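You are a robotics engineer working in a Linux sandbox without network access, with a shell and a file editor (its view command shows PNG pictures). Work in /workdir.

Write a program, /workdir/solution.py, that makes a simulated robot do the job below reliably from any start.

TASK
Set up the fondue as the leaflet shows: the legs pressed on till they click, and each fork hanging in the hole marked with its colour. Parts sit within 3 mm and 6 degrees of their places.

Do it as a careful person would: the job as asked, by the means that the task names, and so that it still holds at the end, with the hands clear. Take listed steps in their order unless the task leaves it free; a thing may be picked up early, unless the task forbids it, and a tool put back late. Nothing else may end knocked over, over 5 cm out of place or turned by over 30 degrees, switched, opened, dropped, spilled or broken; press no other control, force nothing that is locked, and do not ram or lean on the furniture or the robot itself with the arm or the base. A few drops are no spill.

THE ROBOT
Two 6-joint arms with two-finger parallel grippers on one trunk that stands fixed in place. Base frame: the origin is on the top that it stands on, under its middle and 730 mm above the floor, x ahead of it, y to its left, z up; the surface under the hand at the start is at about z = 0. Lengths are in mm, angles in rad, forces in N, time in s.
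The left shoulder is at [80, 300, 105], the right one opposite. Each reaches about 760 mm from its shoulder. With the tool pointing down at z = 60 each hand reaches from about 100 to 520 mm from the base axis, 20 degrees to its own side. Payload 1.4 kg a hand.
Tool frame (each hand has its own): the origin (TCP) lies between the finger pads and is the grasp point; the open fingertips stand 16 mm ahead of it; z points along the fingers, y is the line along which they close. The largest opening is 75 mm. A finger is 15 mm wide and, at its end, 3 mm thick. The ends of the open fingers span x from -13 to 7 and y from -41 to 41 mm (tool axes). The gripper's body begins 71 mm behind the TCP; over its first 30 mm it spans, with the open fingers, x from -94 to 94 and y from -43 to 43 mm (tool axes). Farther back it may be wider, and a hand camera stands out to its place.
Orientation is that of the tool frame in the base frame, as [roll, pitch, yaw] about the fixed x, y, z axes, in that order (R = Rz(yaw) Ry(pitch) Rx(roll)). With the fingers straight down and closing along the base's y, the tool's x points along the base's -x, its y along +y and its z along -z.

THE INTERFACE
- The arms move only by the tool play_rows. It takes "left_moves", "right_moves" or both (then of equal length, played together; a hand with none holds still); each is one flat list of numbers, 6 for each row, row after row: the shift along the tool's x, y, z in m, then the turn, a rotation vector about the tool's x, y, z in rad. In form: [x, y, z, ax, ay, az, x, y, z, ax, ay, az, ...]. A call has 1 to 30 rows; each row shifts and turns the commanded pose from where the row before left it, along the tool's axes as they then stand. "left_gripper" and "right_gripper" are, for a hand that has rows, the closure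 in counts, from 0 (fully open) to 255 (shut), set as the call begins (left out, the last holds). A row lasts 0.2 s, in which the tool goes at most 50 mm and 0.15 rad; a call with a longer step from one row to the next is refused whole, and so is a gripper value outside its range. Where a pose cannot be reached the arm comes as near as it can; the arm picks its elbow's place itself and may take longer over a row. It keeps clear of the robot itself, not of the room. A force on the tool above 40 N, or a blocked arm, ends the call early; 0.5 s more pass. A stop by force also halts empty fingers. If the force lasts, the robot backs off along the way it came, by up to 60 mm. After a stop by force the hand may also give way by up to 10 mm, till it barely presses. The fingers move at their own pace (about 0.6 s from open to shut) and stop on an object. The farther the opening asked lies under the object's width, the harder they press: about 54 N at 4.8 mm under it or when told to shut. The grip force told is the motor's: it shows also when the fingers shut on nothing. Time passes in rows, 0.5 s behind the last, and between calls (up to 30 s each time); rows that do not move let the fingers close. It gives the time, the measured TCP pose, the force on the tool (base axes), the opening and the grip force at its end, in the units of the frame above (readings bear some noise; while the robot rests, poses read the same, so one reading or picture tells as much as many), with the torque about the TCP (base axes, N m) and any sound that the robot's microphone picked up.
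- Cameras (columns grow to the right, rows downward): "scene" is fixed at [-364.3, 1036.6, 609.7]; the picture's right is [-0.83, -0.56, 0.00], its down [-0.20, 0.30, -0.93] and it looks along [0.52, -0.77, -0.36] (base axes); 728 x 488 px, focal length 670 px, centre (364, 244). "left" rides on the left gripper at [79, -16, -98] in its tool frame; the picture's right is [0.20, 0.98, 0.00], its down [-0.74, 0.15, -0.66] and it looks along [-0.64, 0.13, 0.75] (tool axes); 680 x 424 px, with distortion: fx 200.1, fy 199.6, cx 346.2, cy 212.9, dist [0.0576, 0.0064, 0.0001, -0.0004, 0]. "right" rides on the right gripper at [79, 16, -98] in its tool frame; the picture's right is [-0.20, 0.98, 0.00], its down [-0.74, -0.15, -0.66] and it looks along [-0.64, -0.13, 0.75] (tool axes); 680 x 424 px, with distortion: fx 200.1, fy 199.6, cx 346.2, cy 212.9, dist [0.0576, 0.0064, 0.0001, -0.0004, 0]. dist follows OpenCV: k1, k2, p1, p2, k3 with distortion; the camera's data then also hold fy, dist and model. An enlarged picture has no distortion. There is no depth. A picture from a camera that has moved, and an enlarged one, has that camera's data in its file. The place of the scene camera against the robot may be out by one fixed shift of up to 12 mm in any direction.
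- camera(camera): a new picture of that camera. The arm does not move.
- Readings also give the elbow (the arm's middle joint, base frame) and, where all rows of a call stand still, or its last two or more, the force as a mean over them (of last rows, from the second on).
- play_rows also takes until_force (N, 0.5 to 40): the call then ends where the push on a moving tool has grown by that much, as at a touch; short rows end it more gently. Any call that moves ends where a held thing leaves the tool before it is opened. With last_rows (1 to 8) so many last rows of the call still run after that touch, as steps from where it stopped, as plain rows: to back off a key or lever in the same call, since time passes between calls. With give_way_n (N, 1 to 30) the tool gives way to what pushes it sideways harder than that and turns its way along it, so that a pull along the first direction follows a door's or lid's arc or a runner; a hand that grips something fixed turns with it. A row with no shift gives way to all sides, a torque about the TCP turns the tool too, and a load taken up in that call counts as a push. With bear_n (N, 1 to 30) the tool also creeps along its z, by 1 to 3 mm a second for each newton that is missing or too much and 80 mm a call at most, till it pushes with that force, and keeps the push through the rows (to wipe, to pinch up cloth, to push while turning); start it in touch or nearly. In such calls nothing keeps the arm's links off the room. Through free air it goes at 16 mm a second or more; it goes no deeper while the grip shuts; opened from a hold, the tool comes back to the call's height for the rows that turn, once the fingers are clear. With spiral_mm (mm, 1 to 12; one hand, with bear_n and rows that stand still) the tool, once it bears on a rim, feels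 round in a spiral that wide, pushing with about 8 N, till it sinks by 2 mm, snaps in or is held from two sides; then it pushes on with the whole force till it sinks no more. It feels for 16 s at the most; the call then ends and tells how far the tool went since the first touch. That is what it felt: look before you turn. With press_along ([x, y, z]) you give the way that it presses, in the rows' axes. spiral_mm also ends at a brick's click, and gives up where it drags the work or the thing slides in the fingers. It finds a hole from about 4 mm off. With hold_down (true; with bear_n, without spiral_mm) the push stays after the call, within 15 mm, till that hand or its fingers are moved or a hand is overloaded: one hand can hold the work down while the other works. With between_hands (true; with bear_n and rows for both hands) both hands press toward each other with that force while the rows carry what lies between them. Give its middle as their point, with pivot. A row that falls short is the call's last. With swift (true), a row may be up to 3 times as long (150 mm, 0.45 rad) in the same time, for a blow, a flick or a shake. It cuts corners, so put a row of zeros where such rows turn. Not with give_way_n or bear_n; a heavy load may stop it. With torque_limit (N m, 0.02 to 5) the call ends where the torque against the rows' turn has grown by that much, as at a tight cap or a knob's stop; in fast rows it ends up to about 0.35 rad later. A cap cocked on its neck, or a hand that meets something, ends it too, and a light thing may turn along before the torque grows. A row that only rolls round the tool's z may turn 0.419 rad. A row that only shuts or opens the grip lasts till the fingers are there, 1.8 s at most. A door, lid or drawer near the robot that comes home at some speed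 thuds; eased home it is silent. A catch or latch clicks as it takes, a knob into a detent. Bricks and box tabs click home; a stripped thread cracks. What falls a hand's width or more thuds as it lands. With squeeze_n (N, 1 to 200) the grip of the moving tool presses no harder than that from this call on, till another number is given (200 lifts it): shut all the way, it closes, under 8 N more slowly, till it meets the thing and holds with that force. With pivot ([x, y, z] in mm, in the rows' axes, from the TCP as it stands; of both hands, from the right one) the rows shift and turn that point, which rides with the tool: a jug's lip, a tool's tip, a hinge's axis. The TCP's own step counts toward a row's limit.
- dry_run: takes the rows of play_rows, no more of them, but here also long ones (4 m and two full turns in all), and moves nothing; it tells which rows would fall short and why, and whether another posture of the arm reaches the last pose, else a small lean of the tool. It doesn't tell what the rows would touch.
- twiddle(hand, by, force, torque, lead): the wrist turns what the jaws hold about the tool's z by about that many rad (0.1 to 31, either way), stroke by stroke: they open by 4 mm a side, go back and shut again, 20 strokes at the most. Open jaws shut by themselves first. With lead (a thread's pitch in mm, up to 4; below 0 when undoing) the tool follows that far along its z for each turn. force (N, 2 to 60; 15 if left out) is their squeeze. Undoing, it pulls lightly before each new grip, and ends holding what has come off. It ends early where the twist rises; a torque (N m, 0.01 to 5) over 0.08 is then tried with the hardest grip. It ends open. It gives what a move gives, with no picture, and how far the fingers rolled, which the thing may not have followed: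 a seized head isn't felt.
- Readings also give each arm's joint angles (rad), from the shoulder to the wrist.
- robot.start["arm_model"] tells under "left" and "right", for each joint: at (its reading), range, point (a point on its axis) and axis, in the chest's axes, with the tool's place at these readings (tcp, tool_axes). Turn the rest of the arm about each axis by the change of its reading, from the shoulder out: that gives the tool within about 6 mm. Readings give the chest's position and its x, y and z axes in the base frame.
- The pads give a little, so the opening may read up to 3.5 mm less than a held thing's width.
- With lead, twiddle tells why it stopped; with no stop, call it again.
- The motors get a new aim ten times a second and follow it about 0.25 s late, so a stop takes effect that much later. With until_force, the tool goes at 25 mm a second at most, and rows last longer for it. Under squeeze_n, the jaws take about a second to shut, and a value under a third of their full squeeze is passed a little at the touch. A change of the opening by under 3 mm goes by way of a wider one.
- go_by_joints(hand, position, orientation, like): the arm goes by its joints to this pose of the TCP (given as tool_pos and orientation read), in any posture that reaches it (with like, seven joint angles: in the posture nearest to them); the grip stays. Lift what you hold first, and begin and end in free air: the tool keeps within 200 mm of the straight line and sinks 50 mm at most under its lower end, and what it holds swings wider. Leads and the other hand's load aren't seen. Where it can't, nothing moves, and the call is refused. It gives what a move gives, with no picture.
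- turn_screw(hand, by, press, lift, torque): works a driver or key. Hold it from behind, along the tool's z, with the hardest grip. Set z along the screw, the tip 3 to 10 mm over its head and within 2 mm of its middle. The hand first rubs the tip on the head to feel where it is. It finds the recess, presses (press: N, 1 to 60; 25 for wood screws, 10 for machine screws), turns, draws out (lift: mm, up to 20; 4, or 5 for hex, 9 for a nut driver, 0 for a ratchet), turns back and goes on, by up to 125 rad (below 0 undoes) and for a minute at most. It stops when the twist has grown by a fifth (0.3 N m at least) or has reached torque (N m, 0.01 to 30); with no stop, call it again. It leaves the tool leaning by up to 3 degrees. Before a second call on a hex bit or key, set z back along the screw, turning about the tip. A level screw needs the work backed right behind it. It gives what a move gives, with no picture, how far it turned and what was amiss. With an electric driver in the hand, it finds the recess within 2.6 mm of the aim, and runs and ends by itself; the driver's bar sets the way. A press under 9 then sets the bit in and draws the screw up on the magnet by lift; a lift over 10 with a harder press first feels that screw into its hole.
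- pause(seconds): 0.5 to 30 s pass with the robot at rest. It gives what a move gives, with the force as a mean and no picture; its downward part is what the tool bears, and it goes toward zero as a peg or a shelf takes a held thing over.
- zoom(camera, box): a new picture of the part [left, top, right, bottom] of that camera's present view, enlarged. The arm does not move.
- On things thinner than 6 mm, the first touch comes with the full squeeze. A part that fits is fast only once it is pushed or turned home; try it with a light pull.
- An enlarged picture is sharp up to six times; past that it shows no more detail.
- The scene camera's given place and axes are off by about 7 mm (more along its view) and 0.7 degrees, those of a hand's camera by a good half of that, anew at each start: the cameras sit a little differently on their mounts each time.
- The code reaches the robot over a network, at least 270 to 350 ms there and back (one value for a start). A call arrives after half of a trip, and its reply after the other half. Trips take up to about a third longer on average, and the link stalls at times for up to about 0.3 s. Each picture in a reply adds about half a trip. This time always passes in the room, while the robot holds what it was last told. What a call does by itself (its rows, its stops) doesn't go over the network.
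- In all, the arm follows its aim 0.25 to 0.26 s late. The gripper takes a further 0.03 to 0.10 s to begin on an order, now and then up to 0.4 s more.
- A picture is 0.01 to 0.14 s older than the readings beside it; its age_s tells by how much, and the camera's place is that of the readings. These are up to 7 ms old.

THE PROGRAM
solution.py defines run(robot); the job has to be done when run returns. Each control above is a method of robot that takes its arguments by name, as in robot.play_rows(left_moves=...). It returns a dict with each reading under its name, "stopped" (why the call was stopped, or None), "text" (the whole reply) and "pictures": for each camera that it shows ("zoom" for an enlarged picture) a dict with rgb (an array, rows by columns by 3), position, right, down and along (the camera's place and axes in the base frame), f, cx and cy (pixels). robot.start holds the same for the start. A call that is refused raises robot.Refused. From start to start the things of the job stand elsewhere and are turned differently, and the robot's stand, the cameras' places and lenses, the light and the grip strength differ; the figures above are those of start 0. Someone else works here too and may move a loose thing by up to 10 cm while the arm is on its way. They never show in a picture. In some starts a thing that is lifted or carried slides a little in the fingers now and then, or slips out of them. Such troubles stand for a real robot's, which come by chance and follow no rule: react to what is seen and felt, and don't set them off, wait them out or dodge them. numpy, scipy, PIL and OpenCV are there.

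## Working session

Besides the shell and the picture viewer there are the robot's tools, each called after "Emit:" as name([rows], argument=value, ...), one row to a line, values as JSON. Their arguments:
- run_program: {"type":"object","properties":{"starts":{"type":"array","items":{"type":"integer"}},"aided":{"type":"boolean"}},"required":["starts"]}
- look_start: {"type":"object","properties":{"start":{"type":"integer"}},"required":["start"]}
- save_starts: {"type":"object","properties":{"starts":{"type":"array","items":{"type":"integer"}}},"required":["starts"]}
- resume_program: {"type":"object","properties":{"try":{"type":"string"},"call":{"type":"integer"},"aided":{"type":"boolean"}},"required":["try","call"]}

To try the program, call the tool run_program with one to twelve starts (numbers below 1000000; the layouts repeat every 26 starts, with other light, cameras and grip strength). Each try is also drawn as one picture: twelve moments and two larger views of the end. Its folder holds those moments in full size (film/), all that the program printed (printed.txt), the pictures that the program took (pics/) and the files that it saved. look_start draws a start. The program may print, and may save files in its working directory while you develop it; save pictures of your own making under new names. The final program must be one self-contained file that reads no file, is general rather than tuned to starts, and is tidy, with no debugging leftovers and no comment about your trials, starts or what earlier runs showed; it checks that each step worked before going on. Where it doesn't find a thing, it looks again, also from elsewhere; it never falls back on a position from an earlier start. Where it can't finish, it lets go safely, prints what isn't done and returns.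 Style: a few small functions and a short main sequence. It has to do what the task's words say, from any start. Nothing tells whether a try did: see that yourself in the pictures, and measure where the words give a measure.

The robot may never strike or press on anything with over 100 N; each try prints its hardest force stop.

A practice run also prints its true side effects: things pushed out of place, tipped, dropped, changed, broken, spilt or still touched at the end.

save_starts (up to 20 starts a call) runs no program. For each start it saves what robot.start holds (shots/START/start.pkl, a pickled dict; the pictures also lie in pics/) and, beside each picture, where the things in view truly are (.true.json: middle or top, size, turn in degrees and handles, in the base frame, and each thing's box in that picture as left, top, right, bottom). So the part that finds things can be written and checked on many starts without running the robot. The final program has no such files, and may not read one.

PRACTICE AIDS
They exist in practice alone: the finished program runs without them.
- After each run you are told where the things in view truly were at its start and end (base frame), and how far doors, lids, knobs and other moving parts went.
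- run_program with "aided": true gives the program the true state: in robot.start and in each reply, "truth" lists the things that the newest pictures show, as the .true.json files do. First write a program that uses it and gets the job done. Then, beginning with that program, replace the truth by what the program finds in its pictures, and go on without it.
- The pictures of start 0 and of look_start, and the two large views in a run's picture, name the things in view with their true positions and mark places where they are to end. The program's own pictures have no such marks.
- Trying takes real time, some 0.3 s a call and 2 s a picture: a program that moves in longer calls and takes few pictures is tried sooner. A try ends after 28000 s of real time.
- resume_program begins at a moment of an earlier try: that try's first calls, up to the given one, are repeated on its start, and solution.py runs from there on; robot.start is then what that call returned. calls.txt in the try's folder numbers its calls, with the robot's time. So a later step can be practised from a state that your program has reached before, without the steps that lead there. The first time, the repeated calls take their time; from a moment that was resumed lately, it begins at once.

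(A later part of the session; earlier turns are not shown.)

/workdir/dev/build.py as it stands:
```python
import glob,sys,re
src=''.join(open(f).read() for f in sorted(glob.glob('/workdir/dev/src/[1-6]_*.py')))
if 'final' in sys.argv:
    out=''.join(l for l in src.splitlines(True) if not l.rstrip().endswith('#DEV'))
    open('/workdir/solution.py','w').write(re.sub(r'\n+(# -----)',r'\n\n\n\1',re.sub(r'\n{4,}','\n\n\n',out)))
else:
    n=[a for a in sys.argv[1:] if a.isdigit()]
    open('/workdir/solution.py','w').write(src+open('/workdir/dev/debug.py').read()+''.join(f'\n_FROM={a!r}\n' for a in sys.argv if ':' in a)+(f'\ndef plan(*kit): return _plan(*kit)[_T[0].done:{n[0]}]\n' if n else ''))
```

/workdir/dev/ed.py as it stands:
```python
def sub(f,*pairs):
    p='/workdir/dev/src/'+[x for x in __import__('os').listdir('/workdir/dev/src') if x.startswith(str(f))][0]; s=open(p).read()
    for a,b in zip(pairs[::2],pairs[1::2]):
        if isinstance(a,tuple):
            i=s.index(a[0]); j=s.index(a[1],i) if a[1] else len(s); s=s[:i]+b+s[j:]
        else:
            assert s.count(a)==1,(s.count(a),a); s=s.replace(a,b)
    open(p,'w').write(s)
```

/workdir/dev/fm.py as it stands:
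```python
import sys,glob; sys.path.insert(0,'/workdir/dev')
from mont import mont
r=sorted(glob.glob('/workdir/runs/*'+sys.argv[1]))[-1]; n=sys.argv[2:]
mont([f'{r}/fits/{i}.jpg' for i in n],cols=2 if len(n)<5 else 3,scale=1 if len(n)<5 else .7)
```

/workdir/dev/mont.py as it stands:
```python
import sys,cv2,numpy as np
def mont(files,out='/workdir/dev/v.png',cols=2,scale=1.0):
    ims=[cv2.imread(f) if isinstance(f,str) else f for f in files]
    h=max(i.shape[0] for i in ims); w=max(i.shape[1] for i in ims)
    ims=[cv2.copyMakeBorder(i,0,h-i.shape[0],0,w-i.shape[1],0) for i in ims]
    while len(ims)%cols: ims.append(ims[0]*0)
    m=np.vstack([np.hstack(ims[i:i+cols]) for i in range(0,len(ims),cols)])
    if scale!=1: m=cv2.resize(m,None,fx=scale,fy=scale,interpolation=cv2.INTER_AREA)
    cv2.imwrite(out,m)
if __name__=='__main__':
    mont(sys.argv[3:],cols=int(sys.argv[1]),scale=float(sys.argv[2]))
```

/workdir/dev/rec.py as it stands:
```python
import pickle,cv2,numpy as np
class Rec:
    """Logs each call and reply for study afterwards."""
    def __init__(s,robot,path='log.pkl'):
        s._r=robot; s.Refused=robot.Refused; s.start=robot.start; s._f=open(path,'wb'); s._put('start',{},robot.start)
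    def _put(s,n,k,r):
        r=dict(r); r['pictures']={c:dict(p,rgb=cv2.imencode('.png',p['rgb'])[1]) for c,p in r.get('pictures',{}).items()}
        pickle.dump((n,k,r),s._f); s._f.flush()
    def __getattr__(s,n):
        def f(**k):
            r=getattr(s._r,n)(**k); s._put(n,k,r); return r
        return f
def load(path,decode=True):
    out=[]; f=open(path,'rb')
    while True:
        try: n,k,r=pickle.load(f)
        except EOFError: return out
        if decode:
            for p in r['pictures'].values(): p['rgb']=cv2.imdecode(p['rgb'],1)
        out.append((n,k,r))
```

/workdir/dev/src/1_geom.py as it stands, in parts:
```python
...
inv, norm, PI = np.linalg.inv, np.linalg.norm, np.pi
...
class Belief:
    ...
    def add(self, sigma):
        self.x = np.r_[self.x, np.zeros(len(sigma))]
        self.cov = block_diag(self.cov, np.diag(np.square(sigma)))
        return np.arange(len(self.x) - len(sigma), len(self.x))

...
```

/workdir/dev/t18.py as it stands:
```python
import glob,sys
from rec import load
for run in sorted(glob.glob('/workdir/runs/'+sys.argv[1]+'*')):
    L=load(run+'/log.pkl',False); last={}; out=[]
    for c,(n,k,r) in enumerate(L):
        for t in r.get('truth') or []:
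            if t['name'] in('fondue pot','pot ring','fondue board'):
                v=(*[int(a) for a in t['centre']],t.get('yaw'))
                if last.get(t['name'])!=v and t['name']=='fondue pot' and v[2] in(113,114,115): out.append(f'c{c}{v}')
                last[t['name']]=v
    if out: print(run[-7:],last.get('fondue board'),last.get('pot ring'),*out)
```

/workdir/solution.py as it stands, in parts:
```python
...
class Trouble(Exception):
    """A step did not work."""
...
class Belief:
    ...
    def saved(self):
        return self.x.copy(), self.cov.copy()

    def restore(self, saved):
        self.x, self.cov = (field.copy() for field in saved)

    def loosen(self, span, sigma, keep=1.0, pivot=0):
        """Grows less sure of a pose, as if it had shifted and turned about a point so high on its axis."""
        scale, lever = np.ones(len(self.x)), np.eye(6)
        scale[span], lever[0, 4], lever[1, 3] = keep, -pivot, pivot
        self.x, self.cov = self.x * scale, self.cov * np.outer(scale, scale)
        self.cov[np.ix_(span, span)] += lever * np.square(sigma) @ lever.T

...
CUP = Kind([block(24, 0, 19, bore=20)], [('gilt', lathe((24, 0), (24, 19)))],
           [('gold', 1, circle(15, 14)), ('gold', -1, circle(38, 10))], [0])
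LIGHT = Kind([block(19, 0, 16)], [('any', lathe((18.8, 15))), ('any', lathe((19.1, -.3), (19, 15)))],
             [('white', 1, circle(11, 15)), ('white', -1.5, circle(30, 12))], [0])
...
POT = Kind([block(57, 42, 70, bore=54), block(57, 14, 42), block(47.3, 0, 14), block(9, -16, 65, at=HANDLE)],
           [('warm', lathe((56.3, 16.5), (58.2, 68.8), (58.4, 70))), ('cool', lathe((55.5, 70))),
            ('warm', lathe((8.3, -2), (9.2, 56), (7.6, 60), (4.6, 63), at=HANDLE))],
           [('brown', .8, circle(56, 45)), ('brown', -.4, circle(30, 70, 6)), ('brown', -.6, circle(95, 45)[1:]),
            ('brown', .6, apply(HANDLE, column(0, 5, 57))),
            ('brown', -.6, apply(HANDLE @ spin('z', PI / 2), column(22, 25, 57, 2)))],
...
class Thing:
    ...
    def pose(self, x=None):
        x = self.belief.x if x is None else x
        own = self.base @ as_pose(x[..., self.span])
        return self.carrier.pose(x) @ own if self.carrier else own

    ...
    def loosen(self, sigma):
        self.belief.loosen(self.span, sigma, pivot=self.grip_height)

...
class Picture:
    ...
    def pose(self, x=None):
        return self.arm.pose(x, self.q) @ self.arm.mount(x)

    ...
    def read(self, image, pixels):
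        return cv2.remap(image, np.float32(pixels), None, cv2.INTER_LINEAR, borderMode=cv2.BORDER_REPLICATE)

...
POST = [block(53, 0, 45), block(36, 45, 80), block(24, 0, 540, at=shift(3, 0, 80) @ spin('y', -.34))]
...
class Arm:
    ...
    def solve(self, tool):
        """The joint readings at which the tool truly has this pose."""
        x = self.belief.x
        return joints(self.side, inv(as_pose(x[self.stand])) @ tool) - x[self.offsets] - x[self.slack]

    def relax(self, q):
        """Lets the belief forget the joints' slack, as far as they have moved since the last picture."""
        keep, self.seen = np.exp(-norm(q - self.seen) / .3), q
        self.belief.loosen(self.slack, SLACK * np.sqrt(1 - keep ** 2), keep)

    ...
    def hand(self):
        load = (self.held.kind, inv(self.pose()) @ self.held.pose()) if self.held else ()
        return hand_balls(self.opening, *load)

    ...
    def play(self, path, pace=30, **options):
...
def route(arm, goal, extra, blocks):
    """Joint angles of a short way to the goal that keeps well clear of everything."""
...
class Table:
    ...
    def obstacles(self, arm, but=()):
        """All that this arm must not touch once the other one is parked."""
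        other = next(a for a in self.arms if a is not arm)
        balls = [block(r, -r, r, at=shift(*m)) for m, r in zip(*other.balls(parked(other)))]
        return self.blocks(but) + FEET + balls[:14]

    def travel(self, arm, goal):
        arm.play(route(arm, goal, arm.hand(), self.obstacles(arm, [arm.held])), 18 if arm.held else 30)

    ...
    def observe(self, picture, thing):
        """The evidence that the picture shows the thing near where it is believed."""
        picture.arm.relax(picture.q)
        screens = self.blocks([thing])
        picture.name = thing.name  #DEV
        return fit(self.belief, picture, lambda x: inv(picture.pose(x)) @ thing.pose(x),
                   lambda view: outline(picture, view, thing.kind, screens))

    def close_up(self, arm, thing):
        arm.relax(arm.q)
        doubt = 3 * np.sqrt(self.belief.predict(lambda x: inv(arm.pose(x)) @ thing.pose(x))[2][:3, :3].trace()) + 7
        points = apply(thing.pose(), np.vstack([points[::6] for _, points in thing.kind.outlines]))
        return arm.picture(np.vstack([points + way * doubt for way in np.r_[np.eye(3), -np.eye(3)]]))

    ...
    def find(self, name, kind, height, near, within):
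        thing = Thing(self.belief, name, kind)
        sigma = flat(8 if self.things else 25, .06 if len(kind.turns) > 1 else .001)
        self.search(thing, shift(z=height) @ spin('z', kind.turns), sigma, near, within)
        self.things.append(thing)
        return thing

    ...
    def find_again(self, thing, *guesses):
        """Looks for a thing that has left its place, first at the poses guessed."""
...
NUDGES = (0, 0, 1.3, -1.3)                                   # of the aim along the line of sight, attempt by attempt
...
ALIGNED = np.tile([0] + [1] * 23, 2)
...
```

```bash
cd /workdir/dev; for a in "114 11" "105 8" "127 11"; do set -- $a; echo == $a; awk "/#### job $2 /,0" ../runs/028_start$1/debug.txt | grep -v 'route\|settle\|sees board' | cut -c1-110 | awk '/fit/{if(!seen[$3 $4]++) print} !/fit/{print}' | awk '/TROUBLE/{exit} {print}' | head -42; done
```

```text
== 114 11
#### job 11 call 588 t 1122.0
== red fork
 grip right (8, 8) cost 3.23 h138
   fit 650 c599 red fork OK n115 s0.98 u1 [ 0.4  1.7 -0.   0.1  0.   0.1 -0.3] 4.1px/mm
   fit 651 c602 red fork OK n115 s0.98 u1 [-0.2 -0.1  0.   0.1  0.1 -0.  -0.2] 4.4px/mm
   fit 652 c605 red fork OK n102 s0.93 u3 [ 0.3 -0.8 -0.7 -0.1  0.1 -0.1 -0.3] 4.5px/mm
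 at grasp [ 0.7  1.2 -0.4  0.1 -0.1 -0.1]
 opening 13.0
   fit 653 c608 red fork OK n78 s0.94 u0 [ 0.5  0.5 -0.  -0.  -0.1  0.1 -0.1] 4.0px/mm
  sees red fork [35, 34, 32] 
   fit 656 c613 red fork OK n76 s0.99 u1 [-0.5 -0.1  0.1 -0.1  0.2  0.  -0.3] 4.5px/mm
  sees red fork [37, 32, 29] 
   fit 659 c614 ring OK n209 s0.91 u7 [-0.3  1.5 -0.3  0.2  0.  -0.7 -0.1] 3.0px/mm
   fit 660 c614 board OK n27 s0.85 u0 [ 0.2 -0.   0.2  0.  -0.1 -0.   0.1] 2.3px/mm
   fit 661 c614 pot OK n273 s0.42 u1 [ 0.1  0.  -0.2 -0.1  0.  -0.  -0.1] 2.6px/mm
   fit 662 c614 yellow fork OK n19 s1.00 u0 [-0.   0.  -0.3  0.2  0.1 -0.   0. ] 2.0px/mm
   fit 663 c614 blue fork OK n115 s0.83 u1 [ 0.2 -0.1  0.2 -0.1 -0.1 -0.5  0. ] 3.0px/mm
 hover [-1.8 -1.7 84.7 -0.6  0.3  0.9]
   fit 670 c616 red fork OK n76 s0.99 u1 [-0.2 -0.1  0.  -0.1  0.1 -0.3 -0.5] 4.5px/mm
  sees red fork [37, 32, 30] 
   fit 673 c617 ring OK n214 s0.92 u4 [-1.7  1.1  0.1  0.1 -0.   0.1 -0.1] 3.0px/mm
   fit 674 c617 board OK n28 s0.82 u0 [ 0.1  0.1  0.1  0.  -0.1  0.   0. ] 2.3px/mm
   fit 675 c617 pot OK n264 s0.47 u7 [ 0.1 -0.1 -0.4 -0.   0.2 -0.1  0.2] 2.7px/mm
   fit 676 c617 yellow fork OK n15 s1.00 u0 [-0.   0.1  0.   0.   0.   0.  -0. ] 2.0px/mm
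   fit 677 c617 blue fork OK n115 s0.83 u2 [ 0.1 -0.3 -0.3 -0.  -0.1  0.3  0. ] 3.1px/mm
 hover [-0.9 -1.9 73.6 -0.4  0.3 -0.5]
   fit 684 c619 red fork OK n76 s0.99 u0 [ 0.1 -0.1 -0.  -0.1 -0.  -0.1 -0.3] 4.6px/mm
  sees red fork [37, 32, 31] 
   fit 687 c620 ring OK n215 s0.92 u1 [-0.1  0.2  0.2  0.  -0.1  0.1 -0.1] 3.1px/mm
   fit 688 c620 board OK n28 s0.75 u0 [ 0.1  0.   0.1  0.  -0.   0.   0.1] 2.3px/mm
   fit 689 c620 pot OK n261 s0.49 u4 [ 0.1 -0.1 -0.3 -0.   0.1 -0.1  0.2] 2.7px/mm
   fit 690 c620 yellow fork OK n15 s1.00 u0 [-0.  0.  0.  0.  0.  0. -0.] 2.0px/mm
   fit 691 c620 blue fork OK n115 s0.83 u1 [ 0.  -0.2 -0.1 -0.  -0.  -0.1  0. ] 3.1px/mm
 hover [-1.  -0.4 73.2 -0.3  0.1 -0.2]
   fit 698 c623 red fork OK n76 s0.99 u0 [-0.1  0.1 -0.   0.   0.   0.5 -0.3] 4.6px/mm
  sees red fork [37, 32, 29] 
   fit 701 c624 ring OK n210 s0.91 u5 [ 0.8 -0.5  0.   0.  -0.  -0.1 -0.1] 3.1px/mm
   fit 702 c624 board OK n27 s0.81 u0 [ 0.1 -0.1  0.1 -0.  -0.  -0.   0.1] 2.3px/mm
   fit 703 c624 pot OK n262 s0.47 u2 [ 0.1 -0.  -0.2 -0.   0.1 -0.1  0.1] 2.7px/mm
   fit 704 c624 yellow fork OK n15 s1.00 u0 [-0.  0. -0.  0.  0. -0.  0.] 2.0px/mm
   fit 705 c624 blue fork OK n115 s0.84 u0 [ 0.1 -0.1 -0.  -0.   0.  -0.2  0.1] 3.1px/mm
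 hover [-0.6  0.6 75.6 -0.   0.   0.5]
== 105 8
#### job 8 call 464 t 848.7
== blue fork
 grip left (8, 44) cost 4.15 h138
   fit 550 c476 blue fork OK n115 s1.00 u1 [ 0.9 -1.   0.1 -0.2 -0.   0.   0.1] 4.0px/mm
   fit 551 c479 blue fork OK n115 s0.99 u1 [ 0.1 -0.1 -0.3 -0.   0.1  0.1  0.2] 4.3px/mm
   fit 552 c482 blue fork OK n114 s0.99 u1 [ 0.5  0.1 -0.2 -0.   0.1  0.1  0.1] 4.4px/mm
 at grasp [ 0.2  0.4 -0.9  0.1  0.  -0.1]
 opening 13.0
   fit 553 c485 blue fork OK n80 s0.95 u1 [-1.1  0.1 -0.   0.   0.4  0.   0.1] 4.0px/mm
  sees blue fork [37, 34, 29] 
   fit 556 c489 blue fork OK n79 s0.95 u0 [-0.4  0.2  0.1  0.1  0.2  0.1  0.1] 4.5px/mm
  sees blue fork [36, 29, 31] 
   fit 559 c490 ring OK n318 s0.92 u4 [ 0.9  0.1  0.8 -0.4 -0.1  0.3 -0.4] 2.6px/mm
   fit 560 c490 board OK n34 s1.00 u5 [-0.2 -0.6  0.1 -0.2  0.  -0.  -0. ] 2.3px/mm
   fit 561 c490 pot BAD n193 s0.10 u0 [0. 0. 0. 0. 0. 0. 0.] 2.6px/mm
 hover [-2.3 -1.3 84.1  0.3  0.5 -0.3]
   fit 566 c494 blue fork OK n79 s0.95 u0 [-0.1  0.1  0.   0.1  0.1  0.1  0.1] 4.5px/mm
  sees blue fork [36, 29, 30] 
   fit 569 c495 ring OK n343 s0.94 u2 [-0.2 -0.4  0.4 -0.  -0.1 -0.  -0.4] 2.7px/mm
   fit 570 c495 board OK n37 s1.00 u0 [-0.  -0.1 -0.  -0.  -0.   0.  -0.1] 2.3px/mm
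   fit 571 c495 pot BAD n189 s0.10 u0 [0. 0. 0. 0. 0. 0. 0.] 2.6px/mm
 hover [-0.8 -0.2 74.2  0.2  0.3  0.2]
   fit 576 c497 blue fork OK n79 s0.96 u0 [-0.1  0.1 -0.   0.1  0.1  0.   0.1] 4.5px/mm
  sees blue fork [37, 29, 29] 
   fit 579 c498 ring OK n338 s0.94 u1 [-0.   0.1 -0.1  0.   0.   0.  -0.4] 2.7px/mm
   fit 580 c498 board OK n37 s1.00 u0 [-0.  -0.1 -0.  -0.  -0.  -0.  -0. ] 2.3px/mm
   fit 581 c498 pot BAD n191 s0.67 u44 [-0.9  1.3 -1.4 -0.  -0.5  0.1  0.4] 2.7px/mm
 hover [-1.   0.8 74.5  0.2  0.1  0.1]
   fit 586 c500 blue fork OK n79 s0.95 u0 [-0.1  0.  -0.   0.   0.1  0.1  0.1] 4.5px/mm
  sees blue fork [36, 30, 31] 
   fit 589 c501 ring OK n331 s0.93 u6 [ 0.5  0.7  0.1 -0.   0.   0.2 -0.4] 2.7px/mm
   fit 590 c501 board OK n36 s1.00 u0 [-0.  -0.1 -0.  -0.  -0.  -0.  -0.1] 2.3px/mm
   fit 591 c501 pot BAD n188 s0.10 u0 [0. 0. 0. 0. 0. 0. 0.] 2.7px/mm
 hover [-0.9 -0.2 75.6  0.1  0.3 -0. ]
   fit 596 c503 blue fork OK n79 s0.96 u0 [-0.1  0.  -0.   0.   0.1  0.   0.1] 4.5px/mm
  sees blue fork [37, 31, 29] 
   fit 599 c504 ring OK n324 s0.94 u2 [-0.2 -0.3 -0.  -0.   0.  -0.1 -0.4] 2.7px/mm
   fit 600 c504 board OK n33 s1.00 u1 [-0.1 -0.1  0.  -0.   0.  -0.  -0. ] 2.4px/mm
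   fit 601 c504 pot BAD n189 s0.11 u0 [0. 0. 0. 0. 0. 0. 0.] 2.7px/mm
 hover [ 0.5 -0.5 75.1 -0.1 -0.   0. ]
 down to 66 [ 5.5 -1.1 69.9 -1.  -1.2 -0.2] F [0.9 1.7 2.8]
== 127 11
#### job 11 call 636 t 1224.0
== red fork
 grip right (8, 1) cost 3.67 h138
   fit 788 c645 red fork OK n115 s1.00 u2 [-0.2 -1.3  0.2  0.2  0.1  0.  -0.3] 3.6px/mm
   fit 789 c648 red fork OK n115 s1.00 u1 [-0.3  0.7  0.3  0.1 -0.  -0.  -0.2] 4.3px/mm
   fit 790 c651 red fork OK n115 s0.98 u1 [ 0.   0.1 -0.   0.1  0.  -0.1 -0.3] 4.5px/mm
 at grasp [ 0.1 -0.1 -0.4  0.2 -0.1 -0.1]
 opening 12.9
   fit 791 c654 red fork OK n78 s0.99 u0 [ 0.7  0.4 -0.1  0.1 -0.2 -0.  -0.2] 4.0px/mm
  sees red fork [39, 34, 31] 
   fit 794 c658 red fork OK n79 s0.99 u1 [-0.3 -0.3  0.  -0.1  0.1 -0.  -0.2] 4.6px/mm
  sees red fork [39, 34, 30] 
   fit 797 c659 ring OK n103 s0.95 u12 [-0.6 -3.   0.9  0.1  0.   0.3 -0.3] 2.3px/mm
   fit 798 c659 pot OK n255 s0.68 u12 [ 0.5  0.3 -0.3  0.2  0.3  0.2  0.6] 2.3px/mm
   fit 799 c659 yellow fork OK n44 s0.98 u3 [-0.   0.  -0.5  0.1  0.1  0.2 -0.5] 1.7px/mm
   fit 800 c659 green fork OK n74 s0.92 u6 [ 0.3 -0.3 -0.4 -0.1 -0.2  0.2 -0.7] 2.5px/mm
 hover [-1.7  2.  86.2 -0.3  0.3 -0.3]
   fit 805 c661 red fork OK n79 s0.99 u0 [-0.2 -0.1  0.  -0.   0.1  0.4 -0.2] 4.6px/mm
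  sees red fork [39, 34, 29] 
   fit 808 c662 ring OK n106 s0.95 u1 [-0.2 -0.4  0.2 -0.  -0.1 -0.  -0.2] 2.3px/mm
   fit 809 c662 pot OK n274 s0.70 u9 [ 0.4  0.2 -0.1  0.1  0.2  0.1  0.5] 2.3px/mm
   fit 810 c662 yellow fork OK n44 s0.98 u2 [-0.1  0.  -0.2  0.1  0.  -0.  -0.5] 1.7px/mm
   fit 811 c662 green fork OK n70 s0.97 u4 [ 0.3 -0.2 -0.  -0.1 -0.1  0.5 -0.6] 2.5px/mm
 hover [ 0.5  0.1 75.6 -0.3  0.   0.6]
   fit 816 c664 red fork OK n79 s0.99 u0 [-0.1 -0.  -0.  -0.   0.1  0.5 -0.1] 4.6px/mm
  sees red fork [39, 34, 30] 
   fit 819 c665 ring OK n112 s0.92 u2 [-0.4  0.5  0.2  0.1 -0.  -0.  -0.2] 2.3px/mm
   fit 820 c665 pot OK n275 s0.69 u7 [ 0.3  0.1 -0.   0.1  0.1  0.   0.5] 2.4px/mm
   fit 821 c665 yellow fork OK n44 s0.98 u2 [-0.1  0.  -0.1  0.   0.  -0.1 -0.4] 1.7px/mm
   fit 822 c665 green fork OK n70 s0.91 u3 [ 0.2 -0.1  0.  -0.1 -0.1 -0.4 -0.6] 2.6px/mm
 hover [ 0.5 -0.5 74.4 -0.1  0.   0.6]
   fit 827 c667 red fork OK n79 s0.99 u0 [-0.1 -0.  -0.  -0.   0.1  0.5 -0.2] 4.6px/mm
  sees red fork [39, 34, 30] 
   fit 830 c668 ring OK n112 s0.92 u1 [-0.3  0.1  0.1  0.  -0.   0.1 -0.1] 2.4px/mm
   fit 831 c668 pot OK n274 s0.69 u5 [0.2 0.1 0.1 0.  0.1 0.  0.6] 2.4px/mm
   fit 832 c668 yellow fork OK n44 s1.00 u2 [-0.1  0.  -0.1  0.   0.1 -0.1 -0.4] 1.8px/mm
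   fit 833 c668 green fork OK n70 s0.94 u3 [ 0.1 -0.   0.  -0.1 -0.1  0.2 -0.6] 2.6px/mm
 hover [-0.7 -0.5 74.4  0.1  0.3  0.5]
   fit 838 c672 red fork OK n79 s0.99 u0 [-0.  -0.  -0.  -0.   0.   0.2 -0.2] 4.6px/mm
  sees red fork [39, 34, 29] 
   fit 841 c673 ring OK n109 s0.94 u1 [ 0.2 -0.3 -0.1 -0.  -0.  -0.2 -0.2] 2.3px/mm
   fit 842 c673 pot OK n264 s0.72 u4 [0.2 0.1 0.1 0.  0.1 0.  0.5] 2.3px/mm
```

```bash
cd /workdir/dev; awk "/#### job 0 /,/#### job 1 /" ../runs/028_start112/debug.txt | grep -v 'settle\|route' | head -18 | cut -c1-120; python3 fm.py 028_start112 1 2 3 5
```

```text
#### job 0 call 57 t 123.3
== cup
 grip right (6, 5) cost 3.11 h28
   fit 1 c68 cup OK n88 s0.99 u1 [-0.4  2.1  0.3 -0.1  0.1  0.5  0.2] 4.3px/mm
   fit 2 c72 cup OK n81 s0.98 u1 [ 0.2 -0.   0.4 -0.1  0.1  0.   0.3] 6.1px/mm
TROUBLE something is in the way
== cup
 grip left (6, 39) cost 2.42 h28
   fit 3 c90 cup OK n79 s0.99 u7 [-0.6 -2.1  6.1 -0.4  0.1 -0.6  0.2] 4.7px/mm
   fit 4 c93 cup OK n77 s0.99 u11 [ 1.6  0.6  0.7  0.1  0.1  0.2 -0. ] 6.6px/mm
   fit 5 c96 cup OK n73 s1.00 u1 [ 0.7  0.1  0.2  0.1  0.1 -0.2 -0.2] 6.7px/mm
 at grasp [ 0.5 -1.4 -0.9  0.  -0.  -0.3]
 opening 3.2
   fit 6 c99 cup OK n62 s1.00 u1 [-0.1 -0.4 -0.1  0.1  0.2 -0.4  0.2] 6.9px/mm
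   fit 7 c99 cup OK n62 s1.00 u1 [-0.3 -0.2  0.   0.1  0.3 -0.2 -0. ] 6.9px/mm
   fit 8 c99 cup OK n62 s1.00 u0 [-0.5 -0.2  0.2 -0.1  0.7 -0.1 -0. ] 6.9px/mm
  sees cup [31, 27, 23] 
   fit 9 c104 cup OK n62 s0.98 u1 [-0.2  0.1  0.2 -0.2  0.1 -0.1  0.4] 7.3px/mm
```

View /workdir/dev/v.png

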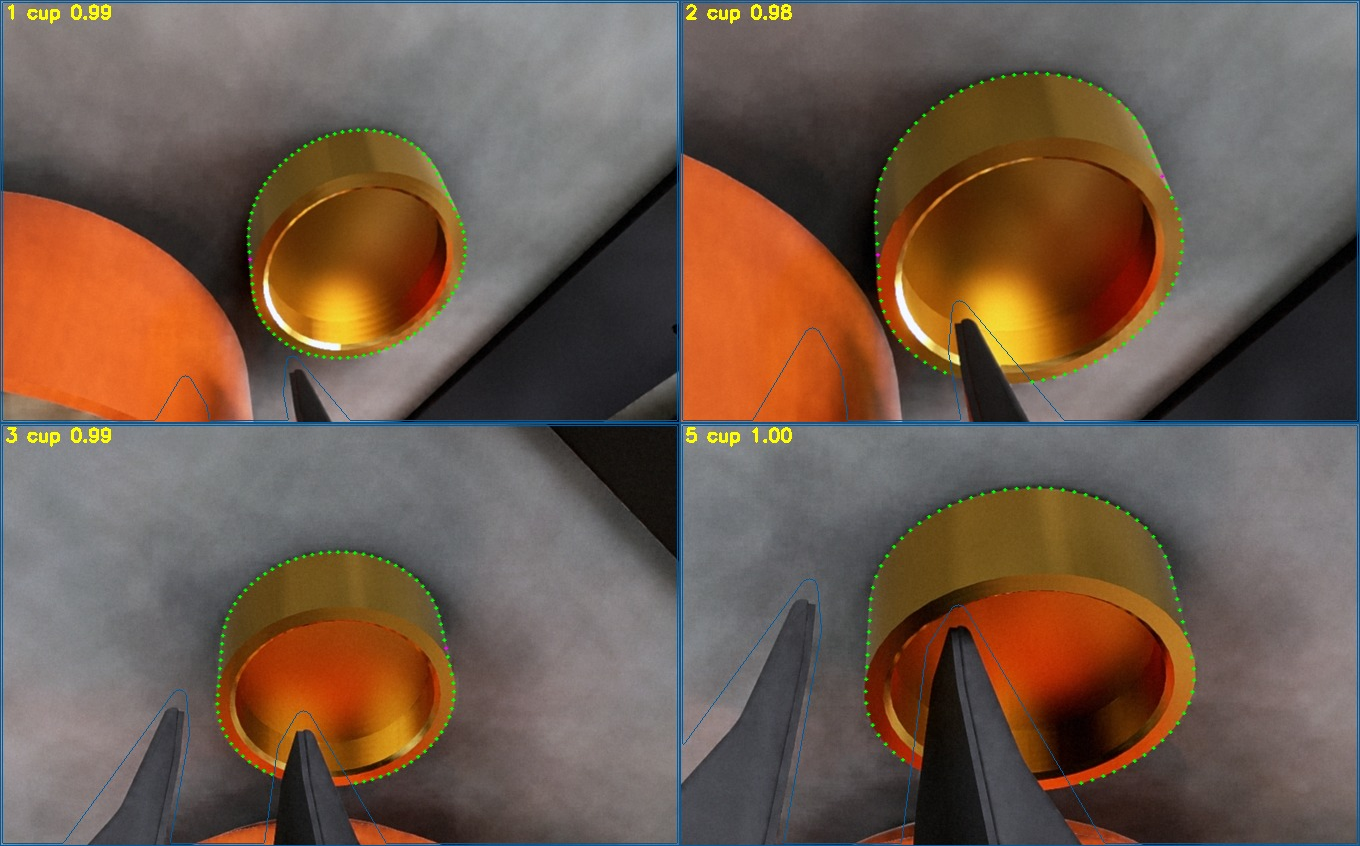

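```bash
cd /workdir/dev; grep -l 'it is not where' ../runs/02*/debug.txt | while read f; do echo -n "$f: "; grep -B4 'it is not where' $f | grep '^==' | tr '\n' ' '; echo; done; cat > t27.py <<'E'
import sys,glob,numpy as np
from rec import load
for r in sorted(sum((glob.glob('../runs/'+a+'*') for a in sys.argv[1:]),[])):
    L=load(r+'/log.pkl',False); first={}; done=set()
    for i,(n,k,rep) in enumerate(L):
        for t in rep.get('truth') or []:
            nm=t['name']; p=np.array(t.get('middle',t.get('top')))
            if nm in('fondue board','burner cup','tea light','pot ring','fondue pot','peg board','fork holder','ring rest') and nm not in done:
                if nm in first and np.linalg.norm(p-first[nm][0])>12:
                    done.add(nm)
                    if abs(p[2]-first[nm][0][2])<2: print(r[8:],nm,first[nm],'->',p,i)
                first[nm]=p,i
E
python3 t27.py 02
```

```text
../runs/026_start53/debug.txt: 
../runs/026_start60/debug.txt: 
../runs/026_start66/debug.txt: == tea light 
../runs/027_start102/debug.txt: 
../runs/027_start82/debug.txt: 
../runs/027_start94/debug.txt: 
../runs/027_start96/debug.txt: 
../runs/027_start98/debug.txt: 
../runs/027_start99/debug.txt: == cup 
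../runs/028_start108/debug.txt: 
../runs/028_start112/debug.txt: Traceback (most recent call last):
  File "/workdir/dev/t27.py", line 4, in <module>
    L=load(r+'/log.pkl',False); first={}; done=set()
  File "/workdir/dev/rec.py", line 14, in load
    out=[]; f=open(path,'rb')
              ~~~~^^^^^^^^^^^
FileNotFoundError: [Errno 2] No such file or directory: '../runs/020_start31/log.pkl'
```

```bash
cd /workdir/dev; sed -i "s#glob.glob('../runs/'+a+'\*')#[x[:-8] for x in glob.glob('../runs/'+a+'*/log.pkl')]#" t27.py; ls ../runs/*/log.pkl | wc -l; python3 t27.py 0; for r in 026_start66 027_start99 028_start108 028_start112; do grep '#### job [012] ' ../runs/$r/debug.txt | tr '\n' ' '; echo; done
```

```text
80
#### job 0 call 55 t 112.8 #### job 1 call 95 t 183.9 #### job 2 call 148 t 264.2 
#### job 0 call 57 t 123.7 #### job 1 call 126 t 248.4 #### job 2 call 173 t 326.2 
#### job 0 call 57 t 133.2 #### job 1 call 103 t 216.6 #### job 2 call 155 t 311.2 
#### job 0 call 57 t 123.3 #### job 1 call 131 t 255.1 #### job 2 call 178 t 329.8 Traceback (most recent call last):
  File "/workdir/dev/t27.py", line 9, in <module>
    if nm in first and np.linalg.norm(p-first[nm][0])>12:
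                                      ~^~~~~~~~~~~~~
TypeError: unsupported operand type(s) for -: 'NoneType' and 'NoneType'
```

```bash
cd /workdir/dev; grep -n "truth\|\['" t18.py | head -5; python3 - <<'E'
from rec import load
L=load('../runs/028_start112/log.pkl',False); print(L[0][2]['truth'][4])
E
```

```text
6:        for t in r.get('truth') or []:
7:            if t['name'] in('fondue pot','pot ring','fondue board'):
8:                v=(*[int(a) for a in t['centre']],t.get('yaw'))
9:                if last.get(t['name'])!=v and t['name']=='fondue pot' and v[2] in(113,114,115): out.append(f'c{c}{v}')
10:                last[t['name']]=v
{'name': 'fondue pot', 'centre': [379.0, -247.0, 35.0], 'size': [199.0, 117.0, 70.0], 'yaw': 0.0, 'tilt': 0, 'foot_top_z': [0.0, 70.0]}
```

```bash
cd /workdir/dev; sed -i "s#t.get('middle',t.get('top'))#t['centre']#" t27.py; python3 t27.py 0
```

```text
018_start4 tea light (array([ 297., -188.,    8.]), 84) -> [ 373. -151.    8.] 85
026_start53 fondue pot (array([ 510., -257.,   35.]), 367) -> [ 520. -310.   35.] 368
026_start62 fondue board (array([266., 113.,  14.]), 223) -> [230. 145.  14.] 224
026_start66 tea light (array([ 175., -825.,    8.]), 102) -> [ 189. -811.    8.] 103
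027_start82 fondue pot (array([ 430., -227.,   35.]), 115) -> [ 462. -151.   35.] 116
027_start99 burner cup (array([ 85., -81.,  10.]), 65) -> [ 87. -61.  10.] 66
028_start108 fondue pot (array([ 430., -227.,   35.]), 112) -> [ 515. -230.   35.] 113
028_start112 fondue pot (array([ 379., -247.,   35.]), 66) -> [ 338. -187.   35.] 67
```

```bash
cd /workdir/dev; cat > e.py <<'E'
from ed import sub
sub(4,"""            low, high = np.clip(pixels.min(0), 0, size), np.clip(pixels.max(0), 0, size)
""","""            beyond = (abs(pixels - middle) - half).max(1)
            pixels = np.clip(pixels[beyond < max(beyond.min(), 0) + 15], 0, size)
            low, high = pixels.min(0), pixels.max(0)
""")
sub(5,"self.things, self.fixed, self.views = [], list(POST), []","self.things, self.loose, self.fixed, self.views = [], [], list(POST), []",
"    def park(self",'''    def approach(self, arm, goal):
        """Travels with an empty hand, and stops short of the goal to see whether anything there has been moved."""
        way = np.vstack([arm.q, route(arm, goal, arm.hand(), self.obstacles(arm))])
        way = np.vstack(np.linspace(way[:-1], way[1:], 6, axis=1)[:, 1:])
        halt = np.argmax(norm((arm.pose(q=way) - arm.pose(q=goal))[:, :3, 3], axis=1) < 70)
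        arm.play(way[:halt])
        self.check_loose(arm)
        arm.play(way[halt:])

    def check_loose(self, arm):
        near = [thing for thing in self.loose if not thing.installed and norm((thing.pose() - arm.pose())[:2, 3]) < 260]
        picture, before = near and arm.picture(), self.belief.saved()
        for thing in near:
            thing.loosen([4, 4, 2, .02, .02, .05])
            thing.lost = self.observe(picture, thing) < -4
            self.belief.restore(before)
            if thing.lost:
                raise Trouble(f'the {thing.name} is not where it was')

    def park(self''',"        picture, before = near and arm.picture(), self.belief.saved()\n","        arm.relax(arm.q)\n        picture, before = near and arm.picture(), self.belief.saved()\n",
"""    pot, cup, light = (table.find(name, kind, 0, middle, 600)
                       for name, kind in (('pot', POT), ('cup', CUP), ('tea light', LIGHT)))""","""    pot, cup, light = table.loose = [table.find(name, kind, 0, middle, 600)
                                     for name, kind in (('pot', POT), ('cup', CUP), ('tea light', LIGHT))]""")
sub(6,"    table.travel(arm, arm.solve(above))","    table.approach(arm, arm.solve(above))",
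"""    if table.board.lost:
        table.find_again(table.board, table.board.pose())
""","""    for other in table.things:
        if other.lost and other is not thing:
            table.find_again(other, other.pose())
""",
("NUDGES = ","TILTS"),"",
"Job = namedtuple('Job', 'thing grips lift carrier seat sink turning drop press', defaults=(0, 0))","Job = namedtuple('Job', 'thing grips lift carrier seat sink turning drop press nudges',\n                 defaults=(0, 0, (0, 0, -1.3, 1.3)))",
"attempt % len(NUDGES) == 0","attempt % len(job.nudges) == 0","NUDGES[attempt % len(NUDGES)]","job.nudges[attempt % len(job.nudges)]",
"71, ALIGNED)","71, ALIGNED, nudges=(-1, -2.5, .5, -4))",
"""    picture = table.close_up(arm, job.carrier)
    table.board.lost""","""    for part in set(parts) - {table.board}:
        part.loosen([.25, .25, .2, .003, .003, .005])
    picture = table.close_up(arm, job.carrier)
    table.board.lost""")
sub(4,"        if miss[2] > 2.5 or norm(miss[:2]) > 6:","        if miss[2] > 3.5 or norm(miss[:2]) > 6:")
sub(6,"for part in set(parts) - {table.board}:","for part in (part for part in parts if part.carrier):")
E
python3 e.py; python3 build.py; python3 -c "exec(open('/workdir/solution.py').read())"
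```

```text
(no output)
```

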